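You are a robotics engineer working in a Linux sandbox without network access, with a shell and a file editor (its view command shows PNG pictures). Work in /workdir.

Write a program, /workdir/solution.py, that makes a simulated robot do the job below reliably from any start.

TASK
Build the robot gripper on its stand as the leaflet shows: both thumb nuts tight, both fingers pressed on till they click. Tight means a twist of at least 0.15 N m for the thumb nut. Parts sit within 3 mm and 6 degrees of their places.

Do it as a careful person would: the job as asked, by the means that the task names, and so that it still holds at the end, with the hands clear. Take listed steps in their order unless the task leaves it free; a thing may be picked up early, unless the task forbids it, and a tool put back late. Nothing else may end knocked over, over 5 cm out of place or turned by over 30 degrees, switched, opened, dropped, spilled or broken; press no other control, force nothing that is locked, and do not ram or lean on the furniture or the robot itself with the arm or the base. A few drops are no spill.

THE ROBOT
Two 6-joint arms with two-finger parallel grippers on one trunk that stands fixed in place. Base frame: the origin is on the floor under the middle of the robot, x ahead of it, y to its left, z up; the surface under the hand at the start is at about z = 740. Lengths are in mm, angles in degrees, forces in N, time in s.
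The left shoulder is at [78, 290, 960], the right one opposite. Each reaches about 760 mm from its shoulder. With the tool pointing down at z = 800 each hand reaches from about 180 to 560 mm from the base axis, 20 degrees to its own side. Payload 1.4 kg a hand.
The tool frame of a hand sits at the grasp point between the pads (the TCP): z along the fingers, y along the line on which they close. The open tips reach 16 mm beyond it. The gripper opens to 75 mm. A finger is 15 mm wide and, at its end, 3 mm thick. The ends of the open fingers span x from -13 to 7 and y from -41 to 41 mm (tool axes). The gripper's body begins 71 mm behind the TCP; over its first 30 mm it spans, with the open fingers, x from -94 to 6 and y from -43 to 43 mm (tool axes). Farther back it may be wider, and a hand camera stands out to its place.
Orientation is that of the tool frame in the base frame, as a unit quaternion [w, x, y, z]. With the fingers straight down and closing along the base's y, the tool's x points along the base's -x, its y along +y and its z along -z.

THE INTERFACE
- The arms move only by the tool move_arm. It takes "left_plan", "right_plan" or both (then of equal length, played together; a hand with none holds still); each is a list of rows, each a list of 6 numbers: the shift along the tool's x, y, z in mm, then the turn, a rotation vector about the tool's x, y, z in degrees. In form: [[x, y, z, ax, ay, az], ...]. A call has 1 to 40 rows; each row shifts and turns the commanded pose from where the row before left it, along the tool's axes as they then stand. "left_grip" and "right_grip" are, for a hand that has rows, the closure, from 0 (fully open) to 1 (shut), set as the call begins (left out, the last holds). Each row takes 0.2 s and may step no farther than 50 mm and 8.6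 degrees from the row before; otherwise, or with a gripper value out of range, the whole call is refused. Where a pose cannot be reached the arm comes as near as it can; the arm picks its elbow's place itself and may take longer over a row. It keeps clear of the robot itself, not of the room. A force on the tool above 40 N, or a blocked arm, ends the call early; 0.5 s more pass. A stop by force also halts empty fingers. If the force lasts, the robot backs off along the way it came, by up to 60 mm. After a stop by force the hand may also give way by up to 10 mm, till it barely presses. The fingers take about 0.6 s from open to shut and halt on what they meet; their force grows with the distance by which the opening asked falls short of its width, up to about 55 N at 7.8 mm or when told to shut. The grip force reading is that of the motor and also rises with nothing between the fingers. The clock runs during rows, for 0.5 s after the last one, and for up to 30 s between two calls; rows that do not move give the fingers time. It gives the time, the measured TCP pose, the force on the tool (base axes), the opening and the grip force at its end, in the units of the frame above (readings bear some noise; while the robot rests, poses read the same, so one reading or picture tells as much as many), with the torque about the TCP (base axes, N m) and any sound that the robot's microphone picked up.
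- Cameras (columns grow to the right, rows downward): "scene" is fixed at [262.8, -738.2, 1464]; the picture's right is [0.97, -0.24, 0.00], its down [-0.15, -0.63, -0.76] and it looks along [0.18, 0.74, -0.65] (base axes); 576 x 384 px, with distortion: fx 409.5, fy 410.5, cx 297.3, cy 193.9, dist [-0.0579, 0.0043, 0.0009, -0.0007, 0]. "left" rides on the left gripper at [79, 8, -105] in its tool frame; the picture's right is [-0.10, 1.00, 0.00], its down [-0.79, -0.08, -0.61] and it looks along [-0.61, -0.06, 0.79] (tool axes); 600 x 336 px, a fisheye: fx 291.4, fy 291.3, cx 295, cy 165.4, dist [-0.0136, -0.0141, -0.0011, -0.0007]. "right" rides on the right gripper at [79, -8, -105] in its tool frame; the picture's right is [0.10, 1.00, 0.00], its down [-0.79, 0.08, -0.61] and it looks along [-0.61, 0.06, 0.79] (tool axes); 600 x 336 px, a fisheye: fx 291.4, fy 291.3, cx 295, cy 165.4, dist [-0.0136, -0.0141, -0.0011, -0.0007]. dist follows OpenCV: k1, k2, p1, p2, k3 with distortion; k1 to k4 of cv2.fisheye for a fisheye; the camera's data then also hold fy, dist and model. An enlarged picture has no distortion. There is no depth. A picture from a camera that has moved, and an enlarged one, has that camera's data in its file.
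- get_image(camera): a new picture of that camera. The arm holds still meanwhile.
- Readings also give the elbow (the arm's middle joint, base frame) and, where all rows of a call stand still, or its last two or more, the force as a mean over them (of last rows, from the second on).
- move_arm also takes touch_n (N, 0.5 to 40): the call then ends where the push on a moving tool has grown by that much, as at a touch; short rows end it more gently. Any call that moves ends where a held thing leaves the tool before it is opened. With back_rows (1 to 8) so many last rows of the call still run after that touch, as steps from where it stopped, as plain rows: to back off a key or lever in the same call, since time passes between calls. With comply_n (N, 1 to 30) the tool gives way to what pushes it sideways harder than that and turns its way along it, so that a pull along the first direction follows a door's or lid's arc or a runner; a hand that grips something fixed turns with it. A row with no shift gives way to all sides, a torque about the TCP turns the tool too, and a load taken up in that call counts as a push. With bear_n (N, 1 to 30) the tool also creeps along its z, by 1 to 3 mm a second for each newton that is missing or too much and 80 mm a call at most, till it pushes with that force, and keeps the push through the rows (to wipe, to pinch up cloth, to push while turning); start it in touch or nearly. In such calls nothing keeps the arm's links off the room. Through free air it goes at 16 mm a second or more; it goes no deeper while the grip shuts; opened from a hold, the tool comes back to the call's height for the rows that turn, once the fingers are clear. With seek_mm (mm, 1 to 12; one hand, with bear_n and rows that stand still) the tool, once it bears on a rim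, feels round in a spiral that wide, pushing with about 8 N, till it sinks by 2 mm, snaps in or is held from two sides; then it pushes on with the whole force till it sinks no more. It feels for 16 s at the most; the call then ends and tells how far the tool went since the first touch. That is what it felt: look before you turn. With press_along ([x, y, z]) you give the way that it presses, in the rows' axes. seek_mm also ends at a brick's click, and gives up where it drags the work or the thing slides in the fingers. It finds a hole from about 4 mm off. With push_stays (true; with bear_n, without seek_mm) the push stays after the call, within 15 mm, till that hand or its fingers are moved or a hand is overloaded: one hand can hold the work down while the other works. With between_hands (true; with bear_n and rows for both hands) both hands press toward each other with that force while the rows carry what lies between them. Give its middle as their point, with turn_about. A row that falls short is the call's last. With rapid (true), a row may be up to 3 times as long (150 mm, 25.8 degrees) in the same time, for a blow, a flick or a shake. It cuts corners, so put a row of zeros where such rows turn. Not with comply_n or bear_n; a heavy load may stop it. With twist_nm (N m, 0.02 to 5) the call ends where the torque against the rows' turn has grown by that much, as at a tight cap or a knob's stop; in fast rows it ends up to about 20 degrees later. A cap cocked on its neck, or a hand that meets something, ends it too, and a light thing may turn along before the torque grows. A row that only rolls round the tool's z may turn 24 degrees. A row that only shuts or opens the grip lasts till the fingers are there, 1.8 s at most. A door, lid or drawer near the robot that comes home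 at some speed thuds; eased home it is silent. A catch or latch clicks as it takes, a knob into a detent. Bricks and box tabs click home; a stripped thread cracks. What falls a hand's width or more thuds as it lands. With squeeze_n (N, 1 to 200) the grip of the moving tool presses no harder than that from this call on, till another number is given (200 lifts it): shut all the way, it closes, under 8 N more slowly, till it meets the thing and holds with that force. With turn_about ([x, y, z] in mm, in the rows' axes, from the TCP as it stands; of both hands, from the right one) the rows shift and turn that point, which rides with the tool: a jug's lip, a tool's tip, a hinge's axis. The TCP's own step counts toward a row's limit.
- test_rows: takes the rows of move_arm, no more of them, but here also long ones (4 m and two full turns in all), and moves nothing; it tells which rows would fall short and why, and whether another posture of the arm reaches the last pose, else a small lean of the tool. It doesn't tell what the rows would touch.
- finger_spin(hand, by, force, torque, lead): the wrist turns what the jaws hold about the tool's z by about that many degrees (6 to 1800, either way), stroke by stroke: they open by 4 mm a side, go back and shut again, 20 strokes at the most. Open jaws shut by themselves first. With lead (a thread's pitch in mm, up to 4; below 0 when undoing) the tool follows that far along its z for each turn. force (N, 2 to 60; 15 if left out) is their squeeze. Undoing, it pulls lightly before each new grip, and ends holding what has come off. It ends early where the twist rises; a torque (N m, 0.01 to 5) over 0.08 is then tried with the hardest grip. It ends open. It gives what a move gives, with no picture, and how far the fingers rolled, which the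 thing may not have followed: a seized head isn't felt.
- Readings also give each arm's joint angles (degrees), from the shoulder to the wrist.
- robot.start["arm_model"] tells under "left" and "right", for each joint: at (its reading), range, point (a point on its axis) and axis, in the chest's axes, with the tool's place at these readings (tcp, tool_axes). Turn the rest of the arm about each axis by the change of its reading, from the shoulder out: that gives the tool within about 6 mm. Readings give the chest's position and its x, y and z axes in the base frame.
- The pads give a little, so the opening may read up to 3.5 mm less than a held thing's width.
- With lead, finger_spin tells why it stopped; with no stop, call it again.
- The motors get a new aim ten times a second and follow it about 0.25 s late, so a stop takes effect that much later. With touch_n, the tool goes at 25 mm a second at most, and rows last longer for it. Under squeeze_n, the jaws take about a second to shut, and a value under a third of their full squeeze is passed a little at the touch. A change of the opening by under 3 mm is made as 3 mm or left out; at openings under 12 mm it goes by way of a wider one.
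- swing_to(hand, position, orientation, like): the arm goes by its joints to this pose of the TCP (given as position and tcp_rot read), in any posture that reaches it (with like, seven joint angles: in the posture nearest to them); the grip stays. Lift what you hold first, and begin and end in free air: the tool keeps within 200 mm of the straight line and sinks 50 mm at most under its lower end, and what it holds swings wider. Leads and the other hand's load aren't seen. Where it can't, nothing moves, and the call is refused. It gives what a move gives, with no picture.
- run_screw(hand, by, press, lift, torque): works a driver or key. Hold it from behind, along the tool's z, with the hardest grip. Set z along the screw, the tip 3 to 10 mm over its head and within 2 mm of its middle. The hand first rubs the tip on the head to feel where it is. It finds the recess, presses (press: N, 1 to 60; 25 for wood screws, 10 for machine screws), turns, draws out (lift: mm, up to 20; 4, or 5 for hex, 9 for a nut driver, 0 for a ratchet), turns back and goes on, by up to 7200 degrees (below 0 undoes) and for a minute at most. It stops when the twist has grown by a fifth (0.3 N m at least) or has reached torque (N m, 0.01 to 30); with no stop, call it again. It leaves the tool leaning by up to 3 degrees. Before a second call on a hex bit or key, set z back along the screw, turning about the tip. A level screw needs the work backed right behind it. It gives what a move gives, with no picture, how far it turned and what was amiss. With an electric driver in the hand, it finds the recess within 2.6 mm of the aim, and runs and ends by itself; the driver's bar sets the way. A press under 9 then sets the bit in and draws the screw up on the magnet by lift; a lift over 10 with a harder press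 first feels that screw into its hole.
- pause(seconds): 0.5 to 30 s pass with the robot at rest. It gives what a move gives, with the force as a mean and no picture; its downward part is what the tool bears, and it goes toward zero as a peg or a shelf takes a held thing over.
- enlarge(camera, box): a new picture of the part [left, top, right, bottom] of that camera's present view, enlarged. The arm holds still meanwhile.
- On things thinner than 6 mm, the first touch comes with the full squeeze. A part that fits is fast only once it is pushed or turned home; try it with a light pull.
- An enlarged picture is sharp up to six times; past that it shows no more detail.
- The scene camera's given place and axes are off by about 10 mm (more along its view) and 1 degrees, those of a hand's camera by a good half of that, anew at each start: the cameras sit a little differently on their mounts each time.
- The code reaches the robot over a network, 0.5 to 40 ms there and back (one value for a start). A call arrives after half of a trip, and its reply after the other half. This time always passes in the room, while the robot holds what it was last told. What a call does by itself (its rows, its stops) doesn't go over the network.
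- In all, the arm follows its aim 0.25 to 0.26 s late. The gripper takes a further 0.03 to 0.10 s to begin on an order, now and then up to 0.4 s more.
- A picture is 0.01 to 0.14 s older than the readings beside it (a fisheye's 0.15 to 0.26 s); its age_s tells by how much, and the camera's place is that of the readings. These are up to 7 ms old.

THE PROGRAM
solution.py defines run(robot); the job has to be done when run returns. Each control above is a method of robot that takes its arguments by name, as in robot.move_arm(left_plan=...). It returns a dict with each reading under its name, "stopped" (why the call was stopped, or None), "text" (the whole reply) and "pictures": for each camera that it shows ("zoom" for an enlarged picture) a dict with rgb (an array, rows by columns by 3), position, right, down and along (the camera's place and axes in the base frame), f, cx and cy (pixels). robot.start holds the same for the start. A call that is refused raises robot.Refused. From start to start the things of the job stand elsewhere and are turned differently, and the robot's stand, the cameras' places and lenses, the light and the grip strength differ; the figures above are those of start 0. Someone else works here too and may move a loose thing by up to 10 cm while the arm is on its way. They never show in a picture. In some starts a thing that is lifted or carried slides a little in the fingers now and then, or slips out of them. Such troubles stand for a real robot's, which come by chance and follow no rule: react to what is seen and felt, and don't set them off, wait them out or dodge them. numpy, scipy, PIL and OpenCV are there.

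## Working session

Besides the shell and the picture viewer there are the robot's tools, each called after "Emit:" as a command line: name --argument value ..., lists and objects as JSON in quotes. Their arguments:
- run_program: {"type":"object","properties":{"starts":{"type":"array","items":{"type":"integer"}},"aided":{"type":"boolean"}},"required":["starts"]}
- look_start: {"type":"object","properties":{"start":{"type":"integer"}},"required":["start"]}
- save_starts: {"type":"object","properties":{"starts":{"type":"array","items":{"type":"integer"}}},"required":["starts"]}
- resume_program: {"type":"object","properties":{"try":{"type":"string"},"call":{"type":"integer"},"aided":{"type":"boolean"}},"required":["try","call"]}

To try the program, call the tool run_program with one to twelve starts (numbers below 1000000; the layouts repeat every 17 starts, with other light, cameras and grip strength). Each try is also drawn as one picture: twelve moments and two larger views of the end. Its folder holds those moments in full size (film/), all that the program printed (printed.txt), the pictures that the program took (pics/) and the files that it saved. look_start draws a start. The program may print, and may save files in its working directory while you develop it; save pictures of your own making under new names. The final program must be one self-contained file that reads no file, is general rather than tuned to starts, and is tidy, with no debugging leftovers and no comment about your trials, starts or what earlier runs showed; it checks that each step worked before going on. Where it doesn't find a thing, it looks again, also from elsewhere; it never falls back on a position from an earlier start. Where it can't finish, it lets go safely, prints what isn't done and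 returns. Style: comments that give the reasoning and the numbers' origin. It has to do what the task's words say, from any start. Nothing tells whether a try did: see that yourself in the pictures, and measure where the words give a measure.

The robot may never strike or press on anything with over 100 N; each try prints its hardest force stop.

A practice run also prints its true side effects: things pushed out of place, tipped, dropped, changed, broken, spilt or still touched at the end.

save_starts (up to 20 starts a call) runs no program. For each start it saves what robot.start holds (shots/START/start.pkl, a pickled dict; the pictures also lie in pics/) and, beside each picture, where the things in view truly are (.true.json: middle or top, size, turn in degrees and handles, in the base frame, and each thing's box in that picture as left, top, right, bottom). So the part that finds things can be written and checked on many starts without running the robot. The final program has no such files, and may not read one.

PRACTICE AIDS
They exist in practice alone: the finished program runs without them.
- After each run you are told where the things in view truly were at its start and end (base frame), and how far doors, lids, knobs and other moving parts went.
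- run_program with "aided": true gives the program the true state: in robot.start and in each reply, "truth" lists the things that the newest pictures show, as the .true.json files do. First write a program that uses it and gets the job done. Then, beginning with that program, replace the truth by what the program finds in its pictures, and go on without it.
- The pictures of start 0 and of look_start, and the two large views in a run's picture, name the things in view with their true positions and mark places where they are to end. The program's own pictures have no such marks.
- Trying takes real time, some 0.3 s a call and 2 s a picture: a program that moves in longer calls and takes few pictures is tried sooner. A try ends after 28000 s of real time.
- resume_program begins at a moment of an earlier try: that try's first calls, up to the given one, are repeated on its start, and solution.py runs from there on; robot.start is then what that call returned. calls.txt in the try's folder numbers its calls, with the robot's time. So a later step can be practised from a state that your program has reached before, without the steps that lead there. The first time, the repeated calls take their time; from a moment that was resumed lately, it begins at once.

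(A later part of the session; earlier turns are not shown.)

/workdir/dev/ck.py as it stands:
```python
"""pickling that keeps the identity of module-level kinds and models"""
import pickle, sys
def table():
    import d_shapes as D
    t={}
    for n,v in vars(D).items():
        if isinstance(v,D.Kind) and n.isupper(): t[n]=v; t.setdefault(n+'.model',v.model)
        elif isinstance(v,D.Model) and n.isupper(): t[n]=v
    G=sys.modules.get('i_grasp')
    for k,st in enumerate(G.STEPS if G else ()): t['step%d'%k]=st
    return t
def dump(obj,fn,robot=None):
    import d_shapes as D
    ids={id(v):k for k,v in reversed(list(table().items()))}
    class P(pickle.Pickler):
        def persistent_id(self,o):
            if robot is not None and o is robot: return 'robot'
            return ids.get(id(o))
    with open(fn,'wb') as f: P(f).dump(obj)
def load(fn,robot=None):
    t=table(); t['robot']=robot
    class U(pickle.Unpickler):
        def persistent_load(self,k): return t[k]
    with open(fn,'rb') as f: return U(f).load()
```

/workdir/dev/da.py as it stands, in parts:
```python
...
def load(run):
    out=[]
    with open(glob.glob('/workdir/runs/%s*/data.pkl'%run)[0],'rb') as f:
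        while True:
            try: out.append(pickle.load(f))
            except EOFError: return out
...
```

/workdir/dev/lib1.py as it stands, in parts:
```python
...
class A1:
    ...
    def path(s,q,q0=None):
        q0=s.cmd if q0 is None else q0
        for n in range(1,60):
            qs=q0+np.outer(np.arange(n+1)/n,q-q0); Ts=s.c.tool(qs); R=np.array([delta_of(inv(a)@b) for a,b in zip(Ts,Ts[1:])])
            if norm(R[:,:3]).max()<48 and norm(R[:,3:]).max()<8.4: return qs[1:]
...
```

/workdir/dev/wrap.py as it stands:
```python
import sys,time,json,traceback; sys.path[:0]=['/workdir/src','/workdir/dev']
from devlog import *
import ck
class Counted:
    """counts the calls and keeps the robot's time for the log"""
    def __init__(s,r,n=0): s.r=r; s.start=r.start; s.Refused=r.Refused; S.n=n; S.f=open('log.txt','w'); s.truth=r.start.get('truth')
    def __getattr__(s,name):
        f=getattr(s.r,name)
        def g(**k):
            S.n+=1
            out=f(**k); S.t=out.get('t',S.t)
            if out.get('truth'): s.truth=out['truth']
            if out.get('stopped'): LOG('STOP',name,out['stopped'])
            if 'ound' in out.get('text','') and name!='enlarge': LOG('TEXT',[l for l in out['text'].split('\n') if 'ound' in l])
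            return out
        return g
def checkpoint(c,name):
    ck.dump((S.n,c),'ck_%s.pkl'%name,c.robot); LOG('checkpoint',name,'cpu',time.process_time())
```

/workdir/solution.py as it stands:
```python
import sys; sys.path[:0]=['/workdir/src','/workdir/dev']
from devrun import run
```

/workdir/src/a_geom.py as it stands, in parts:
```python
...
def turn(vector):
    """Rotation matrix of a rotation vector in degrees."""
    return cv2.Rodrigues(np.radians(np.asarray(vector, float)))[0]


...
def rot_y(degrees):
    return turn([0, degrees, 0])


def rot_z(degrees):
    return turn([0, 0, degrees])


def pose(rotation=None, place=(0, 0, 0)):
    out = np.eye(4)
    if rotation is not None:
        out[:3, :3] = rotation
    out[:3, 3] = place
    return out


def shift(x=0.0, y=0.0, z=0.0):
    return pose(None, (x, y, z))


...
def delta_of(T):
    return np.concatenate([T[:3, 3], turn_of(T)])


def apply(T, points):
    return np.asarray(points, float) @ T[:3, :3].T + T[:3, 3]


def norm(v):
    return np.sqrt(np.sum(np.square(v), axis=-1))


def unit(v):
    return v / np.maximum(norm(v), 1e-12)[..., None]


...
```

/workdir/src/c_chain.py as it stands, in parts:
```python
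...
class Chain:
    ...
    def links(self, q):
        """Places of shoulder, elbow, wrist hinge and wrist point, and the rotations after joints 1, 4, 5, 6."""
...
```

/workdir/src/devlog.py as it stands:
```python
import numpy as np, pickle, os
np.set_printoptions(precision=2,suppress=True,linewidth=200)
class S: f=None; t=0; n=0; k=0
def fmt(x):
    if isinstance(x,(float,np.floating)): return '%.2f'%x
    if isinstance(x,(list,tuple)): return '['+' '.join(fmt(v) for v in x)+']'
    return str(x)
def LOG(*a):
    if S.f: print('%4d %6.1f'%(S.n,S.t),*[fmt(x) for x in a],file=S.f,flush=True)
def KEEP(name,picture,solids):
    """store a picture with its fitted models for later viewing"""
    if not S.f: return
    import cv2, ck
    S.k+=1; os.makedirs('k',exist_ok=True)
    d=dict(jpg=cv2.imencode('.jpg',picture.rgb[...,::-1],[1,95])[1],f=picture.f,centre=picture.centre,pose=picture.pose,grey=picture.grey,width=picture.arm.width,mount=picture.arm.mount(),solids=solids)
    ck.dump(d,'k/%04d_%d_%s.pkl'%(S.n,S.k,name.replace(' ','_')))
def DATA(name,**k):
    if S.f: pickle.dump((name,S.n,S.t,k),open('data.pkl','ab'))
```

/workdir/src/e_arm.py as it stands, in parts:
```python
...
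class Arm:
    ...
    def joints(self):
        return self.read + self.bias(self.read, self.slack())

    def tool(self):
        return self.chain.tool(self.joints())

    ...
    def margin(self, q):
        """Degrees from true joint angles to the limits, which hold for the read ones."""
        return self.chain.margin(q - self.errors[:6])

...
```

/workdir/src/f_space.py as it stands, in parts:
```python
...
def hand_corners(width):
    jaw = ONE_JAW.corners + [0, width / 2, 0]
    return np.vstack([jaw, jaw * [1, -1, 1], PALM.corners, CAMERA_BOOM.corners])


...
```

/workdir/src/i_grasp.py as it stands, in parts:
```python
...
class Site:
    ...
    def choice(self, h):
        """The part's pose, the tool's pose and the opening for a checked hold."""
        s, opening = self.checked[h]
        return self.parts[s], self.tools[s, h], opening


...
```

View /workdir/tmp/m.png

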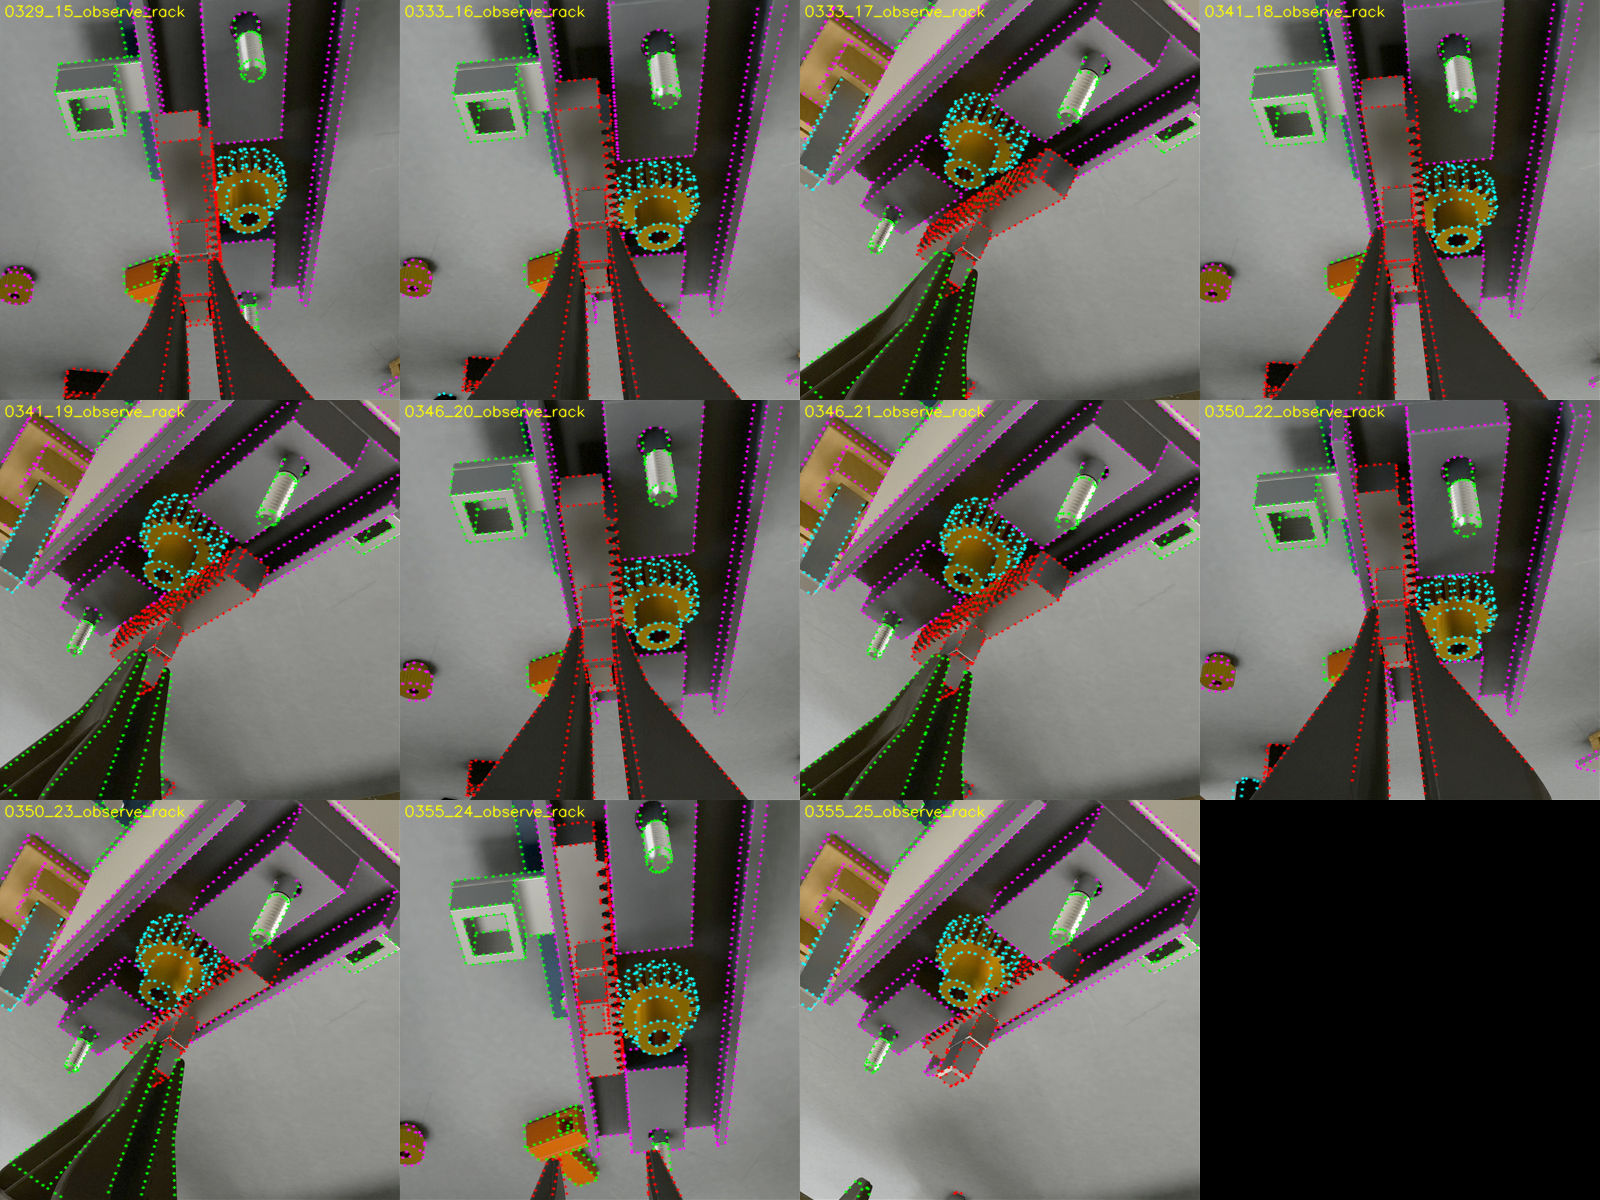

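```bash
cd /workdir && ls runs/026_start25 runs/026_start25/film; tail -3 runs/026_start25/calls.txt | cut -c1-900; python - <<'E'
import json,pickle
s=pickle.load(open('/workdir/shots/0/start.pkl','rb'))
print(s['arm_model']['left'])
E
```

```text
runs/026_start25:
calls.txt
ck_6.pkl
ck_7.pkl
data.pkl
film
film.png
k
log.txt
pics
printed.txt
solution.py

runs/026_start25/film:
00_372s.png
01_372s.png
02_394s.png
03_394s.png
04_394s.png
05_415s.png
06_415s.png
07_437s.png
08_437s.png
09_437s.png
10_455s.png
11_455s.png
354 448.4 s enlarge
355 448.4 s enlarge
356 455.4 s move_arm
{'at': [28.44, 11.19, 0.0, 86.15, 82.66, 89.27, 27.91], 'range': [[-148.0, 173.0], [-88.0, 118.0], [0.0, 0.0], [2.0, 175.0], [-88.0, 88.0], [2.0, 178.0], [-118.0, 118.0]], 'point': [[60.0, 300.0, -40.9], [77.6, 290.5, 0.0], [77.6, 290.5, 0.0], [122.6, 266.1, 259.0], [343.1, 146.7, 287.2], [377.8, 127.9, 213.2], [342.8, 146.3, 177.9]], 'axis': [[0.0, 0.0, -1.0], [0.4762, 0.8793, 0.0], [0.0, 0.0, 0.0], [0.4762, 0.8793, 0.0], [0.4762, 0.8793, 0.0], [0.8793, -0.4762, 0.0], [0.0061, 0.0112, 0.9999]], 'slides': [False, False, False, False, False, False, False], 'tcp': [298.0, 145.3, 47.2], 'tool_axes': [[-0.9999, 0.0093, 0.006], [0.0092, 0.9999, -0.0113], [-0.0061, -0.0112, -0.9999]]}
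```

View /workdir/runs/026_start25/film.png

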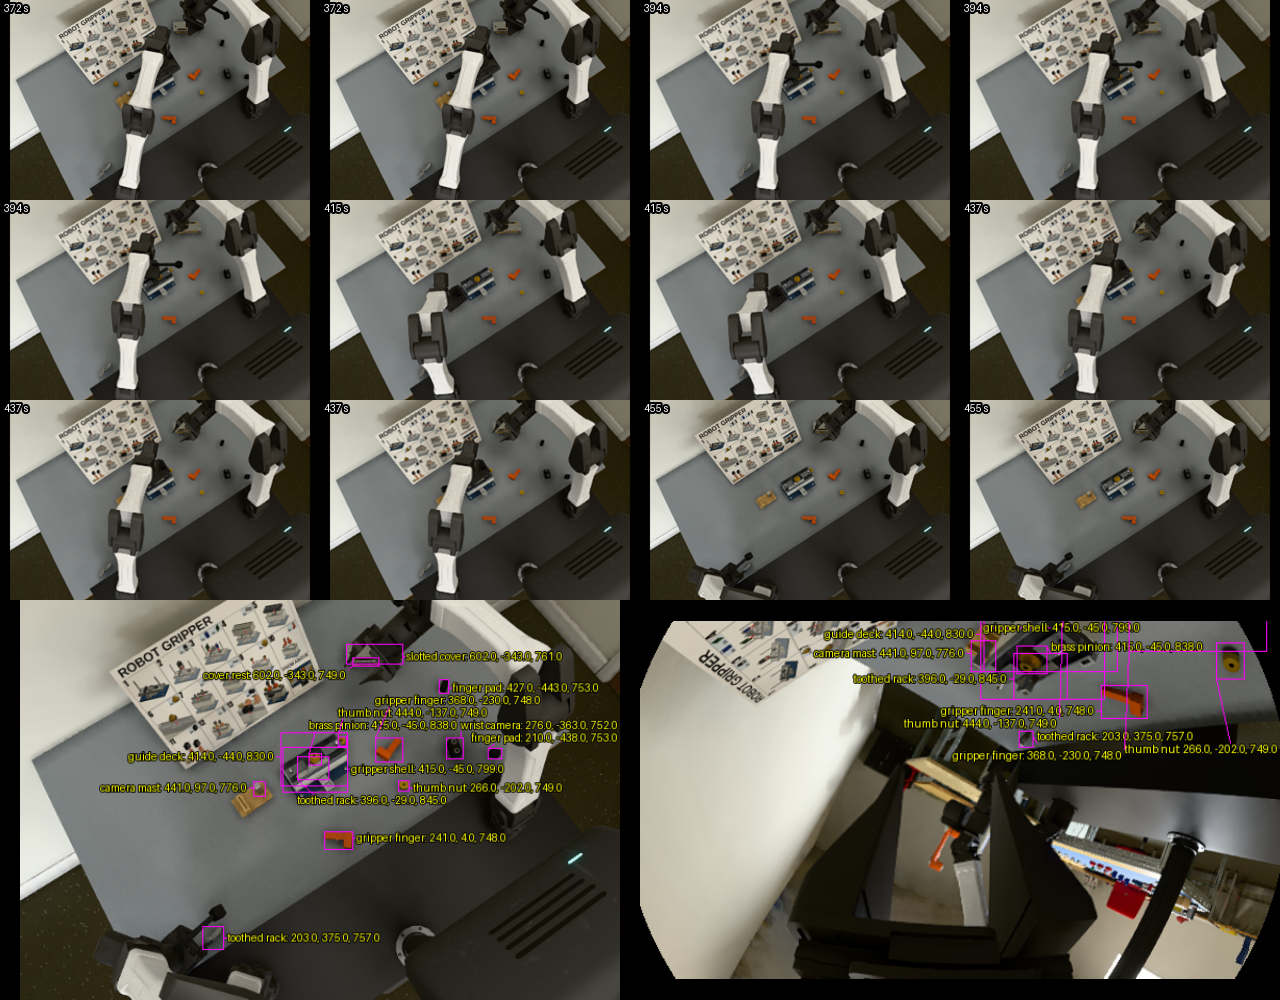

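```bash
cd /workdir && cat solution.py && cat > dev/exp1.py <<'E'
from wrap import *
from j_work import *
def run(robot):
    r=Counted(robot); a=Arm(r,'left'); rng=np.random.default_rng(0)
    T0=a.told.tool(a.read); out=[]
    for k in range(260):
        az=rng.uniform(-75,50); z=rng.choice([750,770,800,850,900,980,1050]); le=rng.choice([0,0,15,30,45,60]); d=rng.uniform(0,360); yaw=rng.uniform(-115,115)
        R=rot_z(az)@turn(le*np.array([np.cos(np.radians(d)),np.sin(np.radians(d)),0]))@rot_y(180)@rot_z(yaw)
        Ts=[pose(R,a.told.foot*[1,1,0]+rot_z(az)@[rr,0,z]) for rr in np.arange(380,60,-10)]
        Ts=[T for T in Ts if a.told.margin(a.told.joints(T))>1]
        if len(Ts)<5 or Ts[0][0,3]<200: continue
        q0=a.told.joints(Ts[0])
        way=list(a.told.tool(np.linspace(a.read,q0,6)))+Ts[1:]
        rows=[delta_of(inv(x)@y).tolist() for x,y in zip(way,way[1:])]
        try: o=r.test_rows(left_plan=rows)
        except robot.Refused as e: print(e); continue
        if len(out)<4: print(o)
        out.append((np.array(way[1:]),o['text']))
    import pickle; pickle.dump((a.told,out),open('guard.pkl','wb'))
E
sed -i 's/from devrun/from exp1/' solution.py
```

```text
import sys; sys.path[:0]=['/workdir/src','/workdir/dev']
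from devrun import run
```

Emit:
run_program --starts '[25]'

```text
start 25: the program ran to its end; ended at 5 s after 200 calls; force stops 0; side effects: none; picture: runs/027_start25/film.png
truly, at the start (base frame, mm): gear motor middle [534.0, -172.0, 769.0], turned -170.0 degrees; driver board middle [439.0, 147.0, 764.0], turned -88.0 degrees; capacitor middle [504.0, -28.0, 755.0], turned -115.0 degrees; gripper shell middle [441.0, 347.0, 763.0], turned -47.0 degrees; guide deck middle [308.0, 395.0, 748.0], turned -96.0 degrees; brass pinion middle [536.0, 126.0, 750.0], turned 58.0 degrees; slotted cover middle [602.0, -343.0, 761.0], turned -121.0 degrees; toothed rack middle [203.0, 375.0, 757.0], turned 107.0 degrees; finger pad middle [210.0, -438.0, 753.0], turned -43.0 degrees; toothed rack middle [386.0, 102.0, 757.0], turned -90.0 degrees; finger pad middle [427.0, -443.0, 753.0], turned 40.0 degrees; camera mast middle [441.0, 97.0, 776.0], turned -88.0 degrees; wrist camera middle [276.0, -363.0, 752.0], turned 160.0 degrees; thumb nut middle [266.0, -202.0, 749.0], turned -112.0 degrees; gripper finger middle [241.0, 4.0, 748.0], turned 53.0 degrees; thumb nut middle [444.0, -137.0, 749.0], turned -41.0 degrees
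truly, at the end (base frame, mm): gear motor middle [534.0, -172.0, 769.0], turned -170.0 degrees; driver board middle [439.0, 147.0, 764.0], turned -88.0 degrees; capacitor middle [504.0, -28.0, 755.0], turned -115.0 degrees; gripper shell middle [441.0, 347.0, 763.0], turned -47.0 degrees; guide deck middle [308.0, 395.0, 748.0], turned -96.0 degrees; brass pinion middle [536.0, 126.0, 750.0], turned 58.0 degrees; slotted cover middle [602.0, -343.0, 761.0], turned -121.0 degrees; toothed rack middle [203.0, 375.0, 757.0], turned 107.0 degrees; finger pad middle [210.0, -438.0, 753.0], turned -43.0 degrees; toothed rack middle [386.0, 102.0, 757.0], turned -90.0 degrees; finger pad middle [427.0, -443.0, 753.0], turned 40.0 degrees; camera mast middle [441.0, 97.0, 776.0], turned -88.0 degrees; wrist camera middle [276.0, -363.0, 752.0], turned 160.0 degrees; thumb nut middle [266.0, -202.0, 749.0], turned -112.0 degrees; gripper finger middle [241.0, 4.0, 748.0], turned 53.0 degrees; thumb nut middle [444.0, -137.0, 749.0], turned -41.0 degrees
{'stopped': None, 'text': "left hand would fall short: row 28, 29, 30, 31, 32, 33, 34, 35, 36 (row 28: the arm would meet the robot's body; short by 6.0 mm and 0.0 degrees; no clear posture reaches the last pose from here)", 'left hand would fall short': "row 28, 29, 30, 31, 32, 33, 34, 35, 36 (row 28: the arm would meet the robot's body; short by 6.0 mm and 0.0 degrees; no clear posture reaches the last pose from here)", 'pictures': {}}
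{'stopped': None, 'text': 'every row is in reach', 'every row is in reach': '', 'pictures': {}}
{'stopped': None, 'text': 'left hand would fall short: row 12, 13 (row 12: joint 3 at its end (1 is at the shoulder); short by 213.0 mm and 0.0 degrees; no clear posture reaches the last pose from here)', 'left hand would fall short': 'row 12, 13 (row 12: joint 3 at its end (1 is at the shoulder); short by 213.0 mm and 0.0 degrees; no clear posture reaches the last pose from here)', 'pictures': {}}
{'stopped': None, 'text': "left hand would fall short: row 26, 27, 28, 29, 30, 31, 32, 33, 34, 35, 36 (row 26: the arm would meet the robot's body; short by 11.0 mm and 0.0 degrees; no clear posture reaches the last pose from here)", 'left hand would fall short': "row 26, 27, 28, 29, 30, 31, 32, 33, 34, 35, 36 (row 26: the arm would meet the robot's body; short by 11.0 mm and 0.0 degrees; no clear posture reaches the last pose from here)", 'pictures': {}}
```

```bash
cd /workdir && sed -i 's/from exp1/from devrun/' solution.py && cat > tmp/g.py <<'E'
import sys; sys.path[:0]=['/workdir/src','/workdir/dev']
from i_grasp import *
import pickle,re
np.set_printoptions(precision=0,suppress=True,linewidth=200)
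ch,out=pickle.load(open('/workdir/runs/027_start25/guard.pkl','rb'))
class A: chain=ch
bad=[];good=[]
for way,text in out:
    m=re.search(r'\(row (\d+): ([^;]*); short by ([\d.]+)',text)
    n=int(m.group(1)) if m else len(way)+1
    good+=list(way[4:n-1])
    if m and 'body' in m.group(2) and n>5: 
        d=unit(way[n-2][:3,3]-way[n-1][:3,3]); bad.append(shift(*d*min(10,float(m.group(3))))@way[n-1])
    elif m and 'joint' not in m.group(2): print(n,m.group(2))
print(len(good),len(bad))
pickle.dump((ch,np.array(good),np.array(bad)),open('/workdir/tmp/guard.pkl','wb'))
for T in bad[:60]:
    q=ch.joints(T); (sh,el,hi,wr),_=ch.links(q); C=apply(T,hand_corners(75)); rad=lambda p:norm(p[...,:2]-ch.foot[:2])
    k=rad(C).argmin()
    print(T[:3,3],q,'wrist r,z',rad(wr).round(),wr[2].round(),'hinge',rad(hi).round(),'tcp r',rad(T[:3,3]).round(),'near',rad(C)[k].round(),C[k],hand_corners(75)[k],'minx',C[C[:,0].argmin()])
E
python tmp/g.py
```

```text
5 the arm would meet the robot's body
5 the arm would meet the robot's body
5 the arm would meet the robot's body
5 the arm would meet the robot's body
5 the arm would meet the robot's body
5 the arm would meet the robot's body
4 the arm would meet the robot's body
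5 the arm would meet the robot's body
3878 162
[215. 313. 850.] [-21. -22. 153.  49.  90.  95.] wrist r,z 146.0 1016.0 hinge 146.0 tcp r 156.0 near 85.0 [134. 341. 897.] [-61.  60. -47.] minx [120. 371. 910.]
[212. 396. 850.] [-45.  -9. 144.  45.  90.  62.] wrist r,z 196.0 1016.0 hinge 196.0 tcp r 180.0 near 120.0 [156. 372. 903.] [  6.  60. -53.] minx [127. 468. 903.]
[192. 385. 750.] [-41.  41. 125.  44.  85.   9.] wrist r,z 275.0 872.0 hinge 311.0 tcp r 157.0 near 110.0 [145. 369. 885.] [104.  25. -96.] minx [145. 369. 885.]
[142. 168. 900.] [ 19.   8. 134.  65.  52.  -5.] wrist r,z 220.0 1000.0 hinge 253.0 tcp r 156.0 near 56.0 [107. 270. 995.] [104.  25. -96.] minx [ 104.  229. 1024.]
[204. 291. 770.] [ -5.   6. 156.  19.  90.  29.] wrist r,z 182.0 936.0 hinge 182.0 tcp r 145.0 near 64.0 [104. 254. 901.] [ 104.   25. -131.] minx [104. 254. 901.]
[203. 230. 800.] [ 33.  59. 101.  80.  91. -21.] wrist r,z 323.0 847.0 hinge 387.0 tcp r 160.0 near 135.0 [164. 214. 809.] [  6. -40.  16.] minx [164. 214. 809.]
[239. 424. 750.] [-45.  19. 145.  16.  90.  70.] wrist r,z 229.0 916.0 hinge 229.0 tcp r 218.0 near 157.0 [187. 392. 803.] [  6.  60. -53.] minx [145. 483. 803.]
[176. 234. 900.] [ 48. -30. 145.  65.  90. -79.] wrist r,z 135.0 1066.0 hinge 135.0 tcp r 134.0 near 77.0 [133. 276. 953.] [  6. -60. -53.] minx [ 71. 197. 953.]
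[182. 256. 850.] [-21.  31. 132.  66.  49. -43.] wrist r,z 229.0 922.0 hinge 284.0 tcp r 130.0 near 68.0 [115. 340. 945.] [104. -25. -96.] minx [109. 367. 904.]
[289. 310. 800.] [ 29.  32. 130.  40. 147.  53.] wrist r,z 264.0 901.0 hinge 292.0 tcp r 230.0 near 117.0 [163. 246. 826.] [104.  25. -96.] minx [155. 217. 843.]
[220. 357. 800.] [-21.  -5. 153.  29.  75. -67.] wrist r,z 180.0 972.0 hinge 177.0 tcp r 170.0 near 109.0 [164. 334. 860.] [  6. -60. -60.] minx [114. 441. 902.]
[257. 247. 800.] [ 27.   2. 148.  30.  90. -85.] wrist r,z 203.0 966.0 hinge 203.0 tcp r 204.0 near 146.0 [203. 276. 853.] [  6. -60. -53.] minx [165. 183. 853.]
[216. 160. 800.] [  32.   14.  136.   47.   64. -112.] wrist r,z 238.0 966.0 hinge 258.0 tcp r 210.0 near 154.0 [160. 184. 877.] [-61. -60. -47.] minx [141. 167. 898.]
[210. 340. 800.] [-14.   2. 149.  29.  90.  -2.] wrist r,z 200.0 966.0 hinge 200.0 tcp r 156.0 near 55.0 [114. 294. 931.] [ 104.  -25. -131.] minx [104. 343. 931.]
[237. 455. 770.] [-52.  15. 144.  22.  90.  89.] wrist r,z 233.0 936.0 hinge 233.0 tcp r 236.0 near 174.0 [152. 447. 817.] [-61.  60. -47.] minx [126. 468. 823.]
[224. 197. 770.] [ 45.  16. 144.  20. 105.  -1.] wrist r,z 234.0 930.0 hinge 234.0 tcp r 194.0 near 85.0 [118. 238. 857.] [104. -25. -96.] minx [111. 231. 891.]
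[191. 180. 770.] [ 31.   9. 151.  20.  90.  52.] wrist r,z 202.0 936.0 hinge 202.0 tcp r 178.0 near 123.0 [163. 234. 830.] [  6.  60. -60.] minx [ 84. 167. 901.]
[193. 366. 750.] [-33.  40. 127.  43.  87.  12.] wrist r,z 267.0 872.0 hinge 304.0 tcp r 149.0 near 103.0 [151. 348. 886.] [104.  25. -96.] minx [151. 348. 886.]
[219. 228. 750.] [ 60.  63. 113.  57. 123. -21.] wrist r,z 272.0 795.0 hinge 331.0 tcp r 175.0 near 132.0 [182. 251. 747.] [  6. -40.  16.] minx [145. 139. 698.]
[210. 222. 850.] [  26.  -19.  150.   51.   75. -111.] wrist r,z 157.0 1022.0 hinge 159.0 tcp r 169.0 near 96.0 [131. 236. 906.] [-61. -60. -47.] minx [108. 216. 920.]
[222. 366. 750.] [ -8.  12. 156.  12.  90. -70.] wrist r,z 185.0 916.0 hinge 185.0 tcp r 175.0 near 114.0 [166. 342. 803.] [  6. -60. -53.] minx [150. 445. 881.]
[252. 163. 750.] [ 45.  22. 140.  18.  90. -62.] wrist r,z 253.0 916.0 hinge 253.0 tcp r 236.0 near 177.0 [196. 187. 803.] [  6. -60. -53.] minx [166.  91. 803.]
[234. 326. 850.] [ 40.  25. 141.  46. 144.   8.] wrist r,z 209.0 914.0 hinge 249.0 tcp r 176.0 near 56.0 [115. 294. 925.] [104. -25. -96.] minx [106. 265. 942.]
[149. 293. 900.] [ 13.   3. 134.  73.  96.   4.] wrist r,z 209.0 1023.0 hinge 245.0 tcp r 90.0 near 50.0 [ 108.  310. 1037.] [104.  25. -96.] minx [  98.  262. 1031.]
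[198. 277. 800.] [ 13.  -2. 153.  30.  90. -13.] wrist r,z 183.0 966.0 hinge 183.0 tcp r 140.0 near 34.0 [ 93. 300. 931.] [ 104.  -25. -131.] minx [ 93. 300. 931.]
[150. 237. 980.] [ 17. -32. 127.  84.  90.  52.] wrist r,z 132.0 1146.0 hinge 132.0 tcp r 110.0 near 53.0 [ 110.  283. 1033.] [  6.  60. -53.] minx [  50.  198. 1111.]
[177. 274. 850.] [ 19.  28. 125.  71. 104.  38.] wrist r,z 260.0 948.0 hinge 310.0 tcp r 120.0 near 102.0 [161. 310. 862.] [ 6. 38. 16.] minx [142. 217. 977.]
[198. 394. 770.] [-10.   9. 157.  13. 105. -37.] wrist r,z 182.0 925.0 hinge 180.0 tcp r 167.0 near 91.0 [ 95. 384. 904.] [ 104.  -25. -131.] minx [ 95. 393. 870.]
[241. 449. 770.] [-50.  14. 144.  22.  90.  88.] wrist r,z 232.0 936.0 hinge 232.0 tcp r 235.0 near 174.0 [156. 445. 817.] [-61.  60. -47.] minx [131. 467. 823.]
[159. 366. 900.] [-76.  -7. 142.  67.  69.  31.] wrist r,z 177.0 1023.0 hinge 205.0 tcp r 119.0 near 66.0 [ 93. 358. 938.] [  6.  60. -47.] minx [  53.  513. 1026.]
[215. 325. 800.] [-11.   2. 149.  29.  90.   7.] wrist r,z 201.0 966.0 hinge 201.0 tcp r 157.0 near 51.0 [108. 316. 931.] [ 104.   25. -131.] minx [108. 316. 931.]
[143. 283. 900.] [ 41.  12. 134.  76. 109.  18.] wrist r,z 213.0 993.0 hinge 262.0 tcp r 85.0 near 53.0 [ 101.  267. 1036.] [104.  25. -96.] minx [  73.  232. 1014.]
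[275.  24. 770.] [ 64.  33. 157. -66. 116.   2.] wrist r,z 242.0 890.0 hinge 180.0 tcp r 350.0 near 182.0 [168. 154. 753.] [ 104.   25. -131.] minx [116.  92. 877.]
[233. 387. 850.] [-29. -39. 165.  30.  73. -93.] wrist r,z 119.0 1005.0 hinge 88.0 tcp r 194.0 near 78.0 [ 138.  306. 1032.] [ -90.  -29. -200.] minx [ 115.  375. 1014.]
[163. 420. 800.] [-80.  31. 133.  47.  55. -23.] wrist r,z 245.0 905.0 hinge 282.0 tcp r 158.0 near 81.0 [ 85. 376. 913.] [104. -25. -96.] minx [ 31. 404. 905.]
[169. 351. 900.] [-41. -27. 144.  64.  90.  47.] wrist r,z 145.0 1066.0 hinge 145.0 tcp r 120.0 near 67.0 [108. 346. 953.] [  6.  60. -53.] minx [108. 346. 953.]
[176. 234. 900.] [ -4. -23. 145.  63.  76.  54.] wrist r,z 150.0 1050.0 hinge 156.0 tcp r 134.0 near 70.0 [125. 274. 955.] [  6.  60. -60.] minx [ 109.  184. 1017.]
[249. 215. 770.] [ 36.  12. 147.  21.  90. -69.] wrist r,z 218.0 936.0 hinge 218.0 tcp r 207.0 near 146.0 [192. 237. 823.] [  6. -60. -53.] minx [166. 140. 823.]
[223. 396. 750.] [ -4.  19. 154.  12. 104. -82.] wrist r,z 189.0 900.0 hinge 195.0 tcp r 189.0 near 121.0 [180. 315. 783.] [-61. -60. -47.] minx [167. 379. 800.]
[234. 263. 850.] [ 45.  -5. 149.  38. 135.  40.] wrist r,z 188.0 986.0 hinge 191.0 tcp r 178.0 near 54.0 [ 95. 259. 888.] [104.  25. -96.] minx [ 78. 241. 913.]
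[175. 375. 750.] [-31.  47. 122.  56.  78. -65.] wrist r,z 270.0 861.0 hinge 321.0 tcp r 138.0 near 101.0 [151. 343. 767.] [  6. -40.  16.] minx [126. 464. 851.]
[220. 256. 750.] [ 10.  22. 143.  23.  78. -27.] wrist r,z 228.0 909.0 hinge 239.0 tcp r 166.0 near 80.0 [138. 315. 853.] [104. -25. -96.] minx [138. 315. 853.]
[139. 360. 900.] [ -1.  -5. 140.  69. 108.  -8.] wrist r,z 183.0 1024.0 hinge 213.0 tcp r 99.0 near 27.0 [  78.  320. 1024.] [104. -25. -96.] minx [  78.  320. 1024.]
[233. 288. 750.] [ -24.   21.  152.   22.   47. -106.] wrist r,z 183.0 899.0 hinge 203.0 tcp r 174.0 near 110.0 [168. 317. 788.] [  6. -60. -53.] minx [167. 322. 793.]
[169. 429. 770.] [-49.  22. 137.  34.  97.  26.] wrist r,z 246.0 924.0 hinge 263.0 tcp r 169.0 near 95.0 [143. 345. 884.] [104.  25. -96.] minx [122. 444. 829.]
[159. 335. 980.] [-62. -35. 132.  85.  75.  43.] wrist r,z 117.0 1131.0 hinge 121.0 tcp r 105.0 near 38.0 [  91.  322. 1030.] [  6.  60. -60.] minx [  67.  417. 1009.]
[223. 346. 770.] [ -2.   5. 156.  19.  90. -69.] wrist r,z 180.0 936.0 hinge 180.0 tcp r 170.0 near 109.0 [165. 329. 823.] [  6. -60. -53.] minx [161. 433. 901.]
[238. 286. 800.] [  1. -15. 162.  23. 102.  91.] wrist r,z 149.0 969.0 hinge 137.0 tcp r 179.0 near 113.0 [169. 268. 846.] [  6.  60. -60.] minx [166. 367. 866.]
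[201. 330. 770.] [ -3.   5. 156.  19.  90. -31.] wrist r,z 180.0 936.0 hinge 180.0 tcp r 144.0 near 68.0 [ 97. 357. 901.] [ 104.  -25. -131.] minx [ 97. 357. 901.]
[171. 237. 900.] [ 14. -26. 143.  63.  90.  53.] wrist r,z 149.0 1066.0 hinge 149.0 tcp r 128.0 near 71.0 [127. 279. 953.] [  6.  60. -53.] minx [  75.  190. 1031.]
[213. 270. 850.] [ 27. -17. 150.  47.  90. -73.] wrist r,z 163.0 1016.0 hinge 163.0 tcp r 156.0 near 95.0 [154. 286. 903.] [  6. -60. -53.] minx [138. 187. 910.]
[157. 343. 750.] [-18.  36. 137.  36.  92.  -7.] wrist r,z 226.0 872.0 hinge 263.0 tcp r 106.0 near 61.0 [119. 314. 886.] [104. -25. -96.] minx [110. 363. 884.]
[199. 304. 800.] [  3.  -2. 153.  30.  90. -13.] wrist r,z 181.0 966.0 hinge 181.0 tcp r 139.0 near 33.0 [ 92. 308. 931.] [ 104.  -25. -131.] minx [ 92. 308. 931.]
[138. 298. 900.] [ 14.   7. 134.  81. 109.  64.] wrist r,z 203.0 1014.0 hinge 252.0 tcp r 78.0 near 52.0 [106. 324. 918.] [ 6. 40. 16.] minx [102. 195. 993.]
[205. 338. 800.] [-35.  56. 109.  74.  80.  33.] wrist r,z 296.0 849.0 hinge 360.0 tcp r 150.0 near 111.0 [163. 341. 813.] [ 6. 40. 16.] minx [163. 348. 804.]
[237. 393. 800.] [-53.  26. 132.  41.  66.  26.] wrist r,z 262.0 924.0 hinge 285.0 tcp r 200.0 near 131.0 [181. 348. 925.] [104.  25. -96.] minx [167. 419. 842.]
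[112. 182. 900.] [ 50. -26. 143.  63.  90.  55.] wrist r,z 149.0 1066.0 hinge 149.0 tcp r 129.0 near 71.0 [100. 242. 953.] [  6.  60. -53.] minx [   7.  198. 1031.]
[156. 200. 900.] [ 10. -54. 157.  62.  47. -82.] wrist r,z 79.0 1048.0 hinge 59.0 tcp r 139.0 near 44.0 [  99.  279. 1098.] [ -90.  -29. -200.] minx [ 77. 180. 997.]
[201.   3. 800.] [ 56.  34. 106.  41.  75.   8.] wrist r,z 370.0 959.0 hinge 370.0 tcp r 329.0 near 220.0 [178. 115. 925.] [ 104.   25. -131.] minx [134.  77. 904.]
[177. 372. 750.] [-51.  49. 123.  49.  69. -20.] wrist r,z 265.0 845.0 hinge 313.0 tcp r 137.0 near 103.0 [124. 381. 884.] [104. -25. -96.] minx [ 91. 410. 859.]
```

```bash
cd /workdir && cat > tmp/g2.py <<'E'
import sys; sys.path[:0]=['/workdir/src','/workdir/dev']
from i_grasp import *
import pickle
from scipy.optimize import least_squares
np.set_printoptions(precision=0,suppress=True,linewidth=200)
ch,good,bad=pickle.load(open('/workdir/tmp/guard.pkl','rb'))
good=good[::3]
def seg(p,a,b):
    t=np.clip(((p-a)@(b-a))/((b-a)@(b-a)),0,1); return norm(p-a-t[...,None]*(b-a))
def prep(T):
    q=ch.joints(T); (sh,el,hi,wr),_=ch.links(q); return T,sh,el,hi,wr
G,B=prep(good),prep(bad)
def gaps(v,D):
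    T,sh,el,hi,wr=D
    hx,z0,z1,r1,tipr, bx,by,bz0,bz1,br, cz0,cz1,cr, wrr, ur,tx,ty =v
    loc=np.array([(hx,0,z) for z in np.linspace(z0,z1,6)]+[(0,0,0)])
    P=np.einsum('nij,kj->nki',T[:,:3,:3],loc)+T[:,None,:3,3]
    P=np.concatenate([P,wr[:,None],hi[:,None]],1); r=np.r_[[r1]*6,tipr,wrr,wrr]
    a=seg(P,np.r_[ch.foot[:2],cz0],np.r_[ch.foot[:2],cz1])-cr-r
    d=np.maximum(np.stack([P[...,0]-bx,np.abs(P[...,1])-by,np.maximum(bz0-P[...,2],P[...,2]-bz1)],-1),0); b=norm(d)-r-br
    t=norm(np.maximum(np.stack([P[...,0]-tx,np.abs(P[...,1])-ty],-1),0))-r
    e=el-sh; tt=np.clip(((P[:,:7]-sh[:,None])*e[:,None]).sum(-1)/(e*e).sum(-1)[:,None],0,1); u=norm(P[:,:7]-sh[:,None]-tt[...,None]*e[:,None])-r[:7]-ur
    return np.stack([a.min(1),b.min(1),t.min(1),u.min(1)],1)
best=None; rng=np.random.default_rng(0)
v0=np.array([-44,-150,-40,70,30, 110,360,820,890,5, 880,950,60,55,45,100,120.])
for k in range(12):
    s=v0+rng.normal(0,15,len(v0))*(k>0)
    r=least_squares(lambda v:np.r_[gaps(v,B).min(1),np.minimum(gaps(v,G).min(1),0),(v-v0)/60],s,loss='soft_l1',f_scale=3,max_nfev=60)
    if best is None or r.cost<best.cost: best=r
v=best.x; print(best.cost,v); g=gaps(v,B); print(np.sort(g.min(1))); print(np.bincount(g.argmin(1))); print(np.sort(gaps(v,G).min(1))[:20])
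E
time python tmp/g2.py
```

```text
476.5489546822514 [  26. -135. -135.   17.   17.  276.  499.  562.  933.  -17.  873. 1024.   74.    8.   38.   60.  123.]
[-13.  -6.  -1.  -1.  -1.  -1.  -0.  -0.  -0.  -0.  -0.  -0.  -0.  -0.  -0.  -0.  -0.  -0.  -0.  -0.  -0.  -0.  -0.  -0.  -0.  -0.  -0.  -0.  -0.  -0.  -0.  -0.  -0.  -0.  -0.  -0.  -0.  -0.  -0.
  -0.  -0.  -0.  -0.  -0.  -0.  -0.  -0.  -0.  -0.  -0.  -0.  -0.  -0.  -0.  -0.  -0.  -0.  -0.  -0.  -0.  -0.  -0.  -0.  -0.  -0.  -0.  -0.  -0.  -0.  -0.  -0.  -0.  -0.  -0.  -0.  -0.  -0.  -0.
  -0.  -0.  -0.  -0.  -0.  -0.  -0.  -0.  -0.  -0.  -0.  -0.  -0.   0.   0.   0.   0.   0.   0.   0.   0.   0.   0.   0.   0.   0.   0.   0.   0.   0.   0.   0.   0.   0.   0.   0.   0.   0.   0.
   0.   0.   0.   0.   0.   0.   0.   0.   0.   0.   0.   0.   0.   0.   0.   0.   0.   0.   0.   0.   0.   0.   0.   0.   0.   0.   0.   0.   0.   0.   0.   0.   0.   0.   0.   0.   0.   4.   8.
  14.  14.  16.  18.  19.  19.]
[ 15 147]
[-21. -21. -11.  -5.  -1.  -0.  -0.  -0.  -0.  -0.  -0.  -0.  -0.  -0.  -0.  -0.  -0.  -0.  -0.  -0.]
real	0m40.649s
user	1m19.287s
sys	0m0.061s
```

```bash
cd /workdir && python - <<'E'
s=open('tmp/g2.py').read()
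s=s.replace("d=np.maximum(np.stack([P[...,0]-bx,np.abs(P[...,1])-by,np.maximum(bz0-P[...,2],P[...,2]-bz1)],-1),0); b=norm(d)-r-br","d=np.stack([P[...,0]-bx,np.abs(P[...,1])-by,np.maximum(bz0-P[...,2],P[...,2]-bz1)],-1); b=norm(np.maximum(d,0))+np.minimum(d.max(-1),0)-r-br")
s=s.replace("t=norm(np.maximum(np.stack([P[...,0]-tx,np.abs(P[...,1])-ty],-1),0))-r","d=np.stack([P[...,0]-tx,np.abs(P[...,1])-ty],-1); t=norm(np.maximum(d,0))+np.minimum(d.max(-1),0)-r")
s=s.replace("range(12)","range(8)").replace("(v-v0)/60","(v-v0)/30").replace("print(np.sort(g.min(1)))","print(np.percentile(g.min(1),[0,5,25,50,75,95,100]))")
s+='''
for T,gg in zip(bad,g):
    if abs(gg.min())>9: print(T[:3,3],ch.joints(T),gg)
'''
open('tmp/g2.py','w').write(s)
E
time python tmp/g2.py
```

```text
5155.424657838066 [ -31.  -89.  -77.   63.   26.  181.  432.  813.  883.  -10.  868. 1022.   50.  -34.   32.   34.  145.]
[-28. -16.  -3.   1.   9.  51.  66.]
[  9 152   1]
[-24. -22. -19. -18. -17. -16. -11. -10.  -8.  -8.  -6.  -6.  -6.  -6.  -6.  -5.  -5.  -5.  -4.  -4.]
[203. 230. 800.] [ 33.  59. 101.  80.  91. -21.] [ 98.  10. 163. 144.]
[182. 256. 850.] [-21.  31. 132.  66.  49. -43.] [ 56. -16. 159.  80.]
[289. 310. 800.] [ 29.  32. 130.  40. 147.  53.] [134.  63. 215. 153.]
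[257. 247. 800.] [ 27.   2. 148.  30.  90. -85.] [ 90.  11. 160. 101.]
[191. 180. 770.] [ 31.   9. 151.  20.  90.  52.] [ 82. -14. 129. 107.]
[150. 237. 980.] [ 17. -32. 127.  84.  90.  52.] [ 16.  81. 116.  35.]
[177. 274. 850.] [ 19.  28. 125.  71. 104.  38.] [ 46. -21. 166.  90.]
[215. 325. 800.] [-11.   2. 149.  29.  90.   7.] [ 76.  10. 220.  88.]
[275.  24. 770.] [ 64.  33. 157. -66. 116.   2.] [165. -15. 122. 201.]
[220. 256. 750.] [ 10.  22. 143.  23.  78. -27.] [ 96.  24. 186. 130.]
[169. 429. 770.] [-49.  22. 137.  34.  97.  26.] [104. -16. 288. 130.]
[238. 286. 800.] [  1. -15. 162.  23. 102.  91.] [ 50. -11. 180.  63.]
[157. 343. 750.] [-18.  36. 137.  36.  92.  -7.] [ 71. -12. 206. 121.]
[205. 338. 800.] [-35.  56. 109.  74.  80.  33.] [ 89.  11. 231. 137.]
[177. 372. 750.] [-51.  49. 123.  49.  69. -20.] [105. -18. 241. 153.]
[295. 425. 770.] [ -0.  25. 158. -30. 127. -41.] [127.  56. 268. 157.]
[316. 405. 750.] [-54.  40. 150. -35.  34.  15.] [150.  29. 323. 188.]
[207.  32. 800.] [ 54.  44.  92.  63.  67. -38.] [238.  12. 147. 206.]
[313. 353. 800.] [-13.  -1. 155.  -4.  86.  -5.] [129.  62. 271. 137.]
[197. 329. 770.] [ -3.   5. 157.  19.  90. -30.] [ 53. -10. 192.  82.]
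[238. 273. 750.] [-23.  55. 117.  54.  46. -45.] [129.  54. 215. 167.]
[265. 110. 800.] [ 51.  19. 127.  34.  90. -71.] [175.  15. 152. 181.]
[271. 336. 770.] [-17.  14. 144.  17.  76. -21.] [121.  53. 265. 141.]
[251. 443. 750.] [-32.  26. 134.  21.  90. -27.] [155.  49. 327. 180.]
[215. 368. 770.] [-27.  28. 131.  49. 102.  88.] [ 98.  10. 261. 128.]
[197. 272. 770.] [  8.  37. 127.  60. 101.  98.] [ 84.  17. 180. 121.]
[205. 308. 800.] [-20.  28. 131.  50.  82.  26.] [ 85.  11. 209. 115.]
[286. 472. 850.] [-65.  12. 140.  12.  31. -23.] [158.  44. 352. 161.]
[200. 378. 770.] [-19.  27. 134.  48.  85. -91.] [ 86.  10. 243. 118.]
[293. 212. 770.] [ -9.  26. 148.  -5.  46.  15.] [131.  66. 235. 161.]
[188. 385. 770.] [-29.   8. 152.  19.  90. -17.] [ 71. -16. 245.  97.]
[144. 237. 980.] [ 21. -31. 127.  84.  90.  39.] [ 18.  81. 110.  30.]
[252. 424. 750.] [-30.  25. 135.  20.  90. -13.] [148.  48. 317. 173.]
[170. 178. 770.] [ 41.  21. 139.  34.  94.  44.] [ 94. -23. 114. 121.]
[255. 360. 800.] [-59.  24. 149.  17.  46.  39.] [ 83. -28. 266. 115.]
[276. 462. 750.] [-37.  21. 140.   4.  90.   3.] [166.  52. 343. 187.]
[239. -12. 750.] [ 52.  38. 111.  22.  78.  21.] [261.  37. 174. 258.]
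[164. 372. 980.] [-54. -59. 138.  71.  87.  53.] [-10.  81. 177.  29.]
[174. 112. 850.] [ 45.  15. 123.  54.  82.  44.] [140. -24. 114. 140.]
[169. 316. 980.] [ 10. -31. 127.  84.  90. -50.] [ 17.  81. 145.  35.]
[233. 399. 750.] [-34.  20. 143.  17.  90.  19.] [117.  17. 290. 146.]
[259. 283. 900.] [ 21. -23. 143.  42. 114.  20.] [ 83.  63. 181.  83.]
[250. 356. 750.] [  1.  24. 142.  19. 120.  37.] [114.  47. 245. 145.]
[276. 126. 770.] [ 61.  56.  97.  67. 114. -64.] [202.  14. 152. 193.]
[255. 225. 750.] [ 16.  21. 141.  18.  90.  26.] [126.  51. 203. 153.]
[183. 378. 850.] [-20.  20. 127.  63.  94. -29.] [ 72. -14. 250.  98.]
[178. 292. 850.] [ 10.  15. 132.  61.  99.  16.] [ 45. -19. 180.  77.]
[254.  93. 770.] [ 54.  26. 125.  29.  90. -55.] [187.  10. 147. 201.]
[249. 236. 850.] [ 58. -15. 164.  12. 131. -29.] [ 59. -24. 104.  65.]
[248. 441. 800.] [-69.  43. 120.  48.  36. -20.] [151.  32. 339. 168.]
[203. 229. 800.] [ 29.  43. 114.  68.  81. -48.] [ 98.   9. 162. 140.]
[244. 333. 770.] [-14.  13. 145.  23.  75. -44.] [100.  34. 241. 122.]
[287. 373. 800.] [ -4.  -0. 155.   1. 108.  -5.] [115.  49. 255. 125.]
[318. 331. 770.] [-36.  36. 170. -73.  47.  21.] [105.  26. 259. 139.]
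[185. 200. 750.] [ 26.  46. 120.  59.  93.  86.] [110.  14. 134. 151.]
[227. 331. 980.] [-53. -30. 136.  65.  46.  -3.] [ 46.  91. 223.  68.]
[244. 269. 750.] [ -7.  22. 145.  19.  61. -45.] [102.  37. 216. 134.]
real	0m22.515s
user	0m42.257s
sys	0m0.077s
```

```bash
cd /workdir && cat > tmp/g2.py <<'E'
import sys; sys.path[:0]=['/workdir/src','/workdir/dev']
from i_grasp import *
import pickle
from scipy.optimize import least_squares
np.set_printoptions(precision=0,suppress=True,linewidth=200)
ch,good,bad=pickle.load(open('/workdir/tmp/guard.pkl','rb'))
good=good[::4]
def prep(T):
    q=ch.joints(T); (sh,el,hi,wr),_=ch.links(q); return T,sh,el,hi,wr
G,B=prep(good),prep(bad)
def box(P,x,y,z0,z1):
    d=np.stack([P[...,0]-x,np.abs(P[...,1])-y,np.maximum(z0-P[...,2],P[...,2]-z1)],-1); return norm(np.maximum(d,0))+np.minimum(d.max(-1),0)
def gaps(v,D):
    T,sh,el,hi,wr=D
    x1,z1,r1,y1, x2,z2,r2, x3,z3,r3,y3, r4, wrr, bx,by,bz0,bz1, cz0,cz1,cr, ur,tx,ty =v
    loc=np.array([(x1,y1,z1),(x1,-y1,z1),(x2,0,z2),(x3,y3,z3),(0,0,0)])
    P=np.einsum('nij,kj->nki',T[:,:3,:3],loc)+T[:,None,:3,3]
    P=np.concatenate([P,wr[:,None],hi[:,None]],1); r=np.r_[r1,r1,r2,r3,r4,wrr,wrr]
    d=np.stack([norm(P[...,:2]-ch.foot[:2])-cr,np.maximum(cz0-P[...,2],P[...,2]-cz1)],-1); a=norm(np.maximum(d,0))+np.minimum(d.max(-1),0)-r
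    b=box(P,bx,by,bz0,bz1)-r; t=box(P,tx,ty,0,1100)-r
    e=el-sh; tt=np.clip(((P[:,:5]-sh[:,None])*e[:,None]).sum(-1)/(e*e).sum(-1)[:,None],0,1); u=norm(P[:,:5]-sh[:,None]-tt[...,None]*e[:,None])-r[:5]-ur
    return np.concatenate([a,b,t,u],1)
best=None; rng=np.random.default_rng(0)
v0=np.array([-44,-60,55,25, -44,-130,55, 85,-110,40,8, 25, 55, 150,400,800,880, 880,1000,50,40,80,130.])
for k in range(12):
    s=v0+rng.normal(0,12,len(v0))*(k>0)
    r=least_squares(lambda v:np.r_[gaps(v,B).min(1),np.minimum(gaps(v,G).min(1),0),(v-v0)/15],s,loss='soft_l1',f_scale=3,max_nfev=60)
    if best is None or r.cost<best.cost: best=r
v=best.x; print(best.cost,v); g=gaps(v,B); print(np.percentile(g.min(1),[0,5,25,50,75,95,100])); print(np.bincount(g.argmin(1))); print(np.sort(gaps(v,G).min(1))[:20])
for T,gg in zip(bad,g):
    if abs(gg.min())>12: print(T[:3,3],ch.joints(T),gg.min().round(),gg.argmin())
E
time python tmp/g2.py
```

```text
1197.3766472099462 [ -22.  -46.   34.   32.  -73. -149.   46.   79. -125.   13.    7.    6.   24.  171.  430.  800.  864.  871. 1005.   52.   54.   40.  106.]
[-11.  -8.  -2.   0.   3.  11.  23.]
[ 0  0  0  2  0  0  0 35 44  3 24  5  1  0  0  0  0  0  0  0  0 13 14  0 21]
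[-10.  -6.  -6.  -6.  -6.  -3.  -3.  -3.  -2.  -2.  -2.  -1.  -1.  -0.  -0.  -0.  -0.  -0.   0.   0.]
[203. 230. 800.] [ 33.  59. 101.  80.  91. -21.] 15.0 8
[257. 247. 800.] [ 27.   2. 148.  30.  90. -85.] 15.0 8
[234. 263. 850.] [ 45.  -5. 149.  38. 135.  40.] 20.0 24
[265. 110. 800.] [ 51.  19. 127.  34.  90. -71.] 23.0 8
[144. 237. 980.] [ 21. -31. 127.  84.  90.  39.] 14.0 21
[254.  93. 770.] [ 54.  26. 125.  29.  90. -55.] 13.0 8
real	0m31.123s
user	1m0.082s
sys	0m0.101s
```

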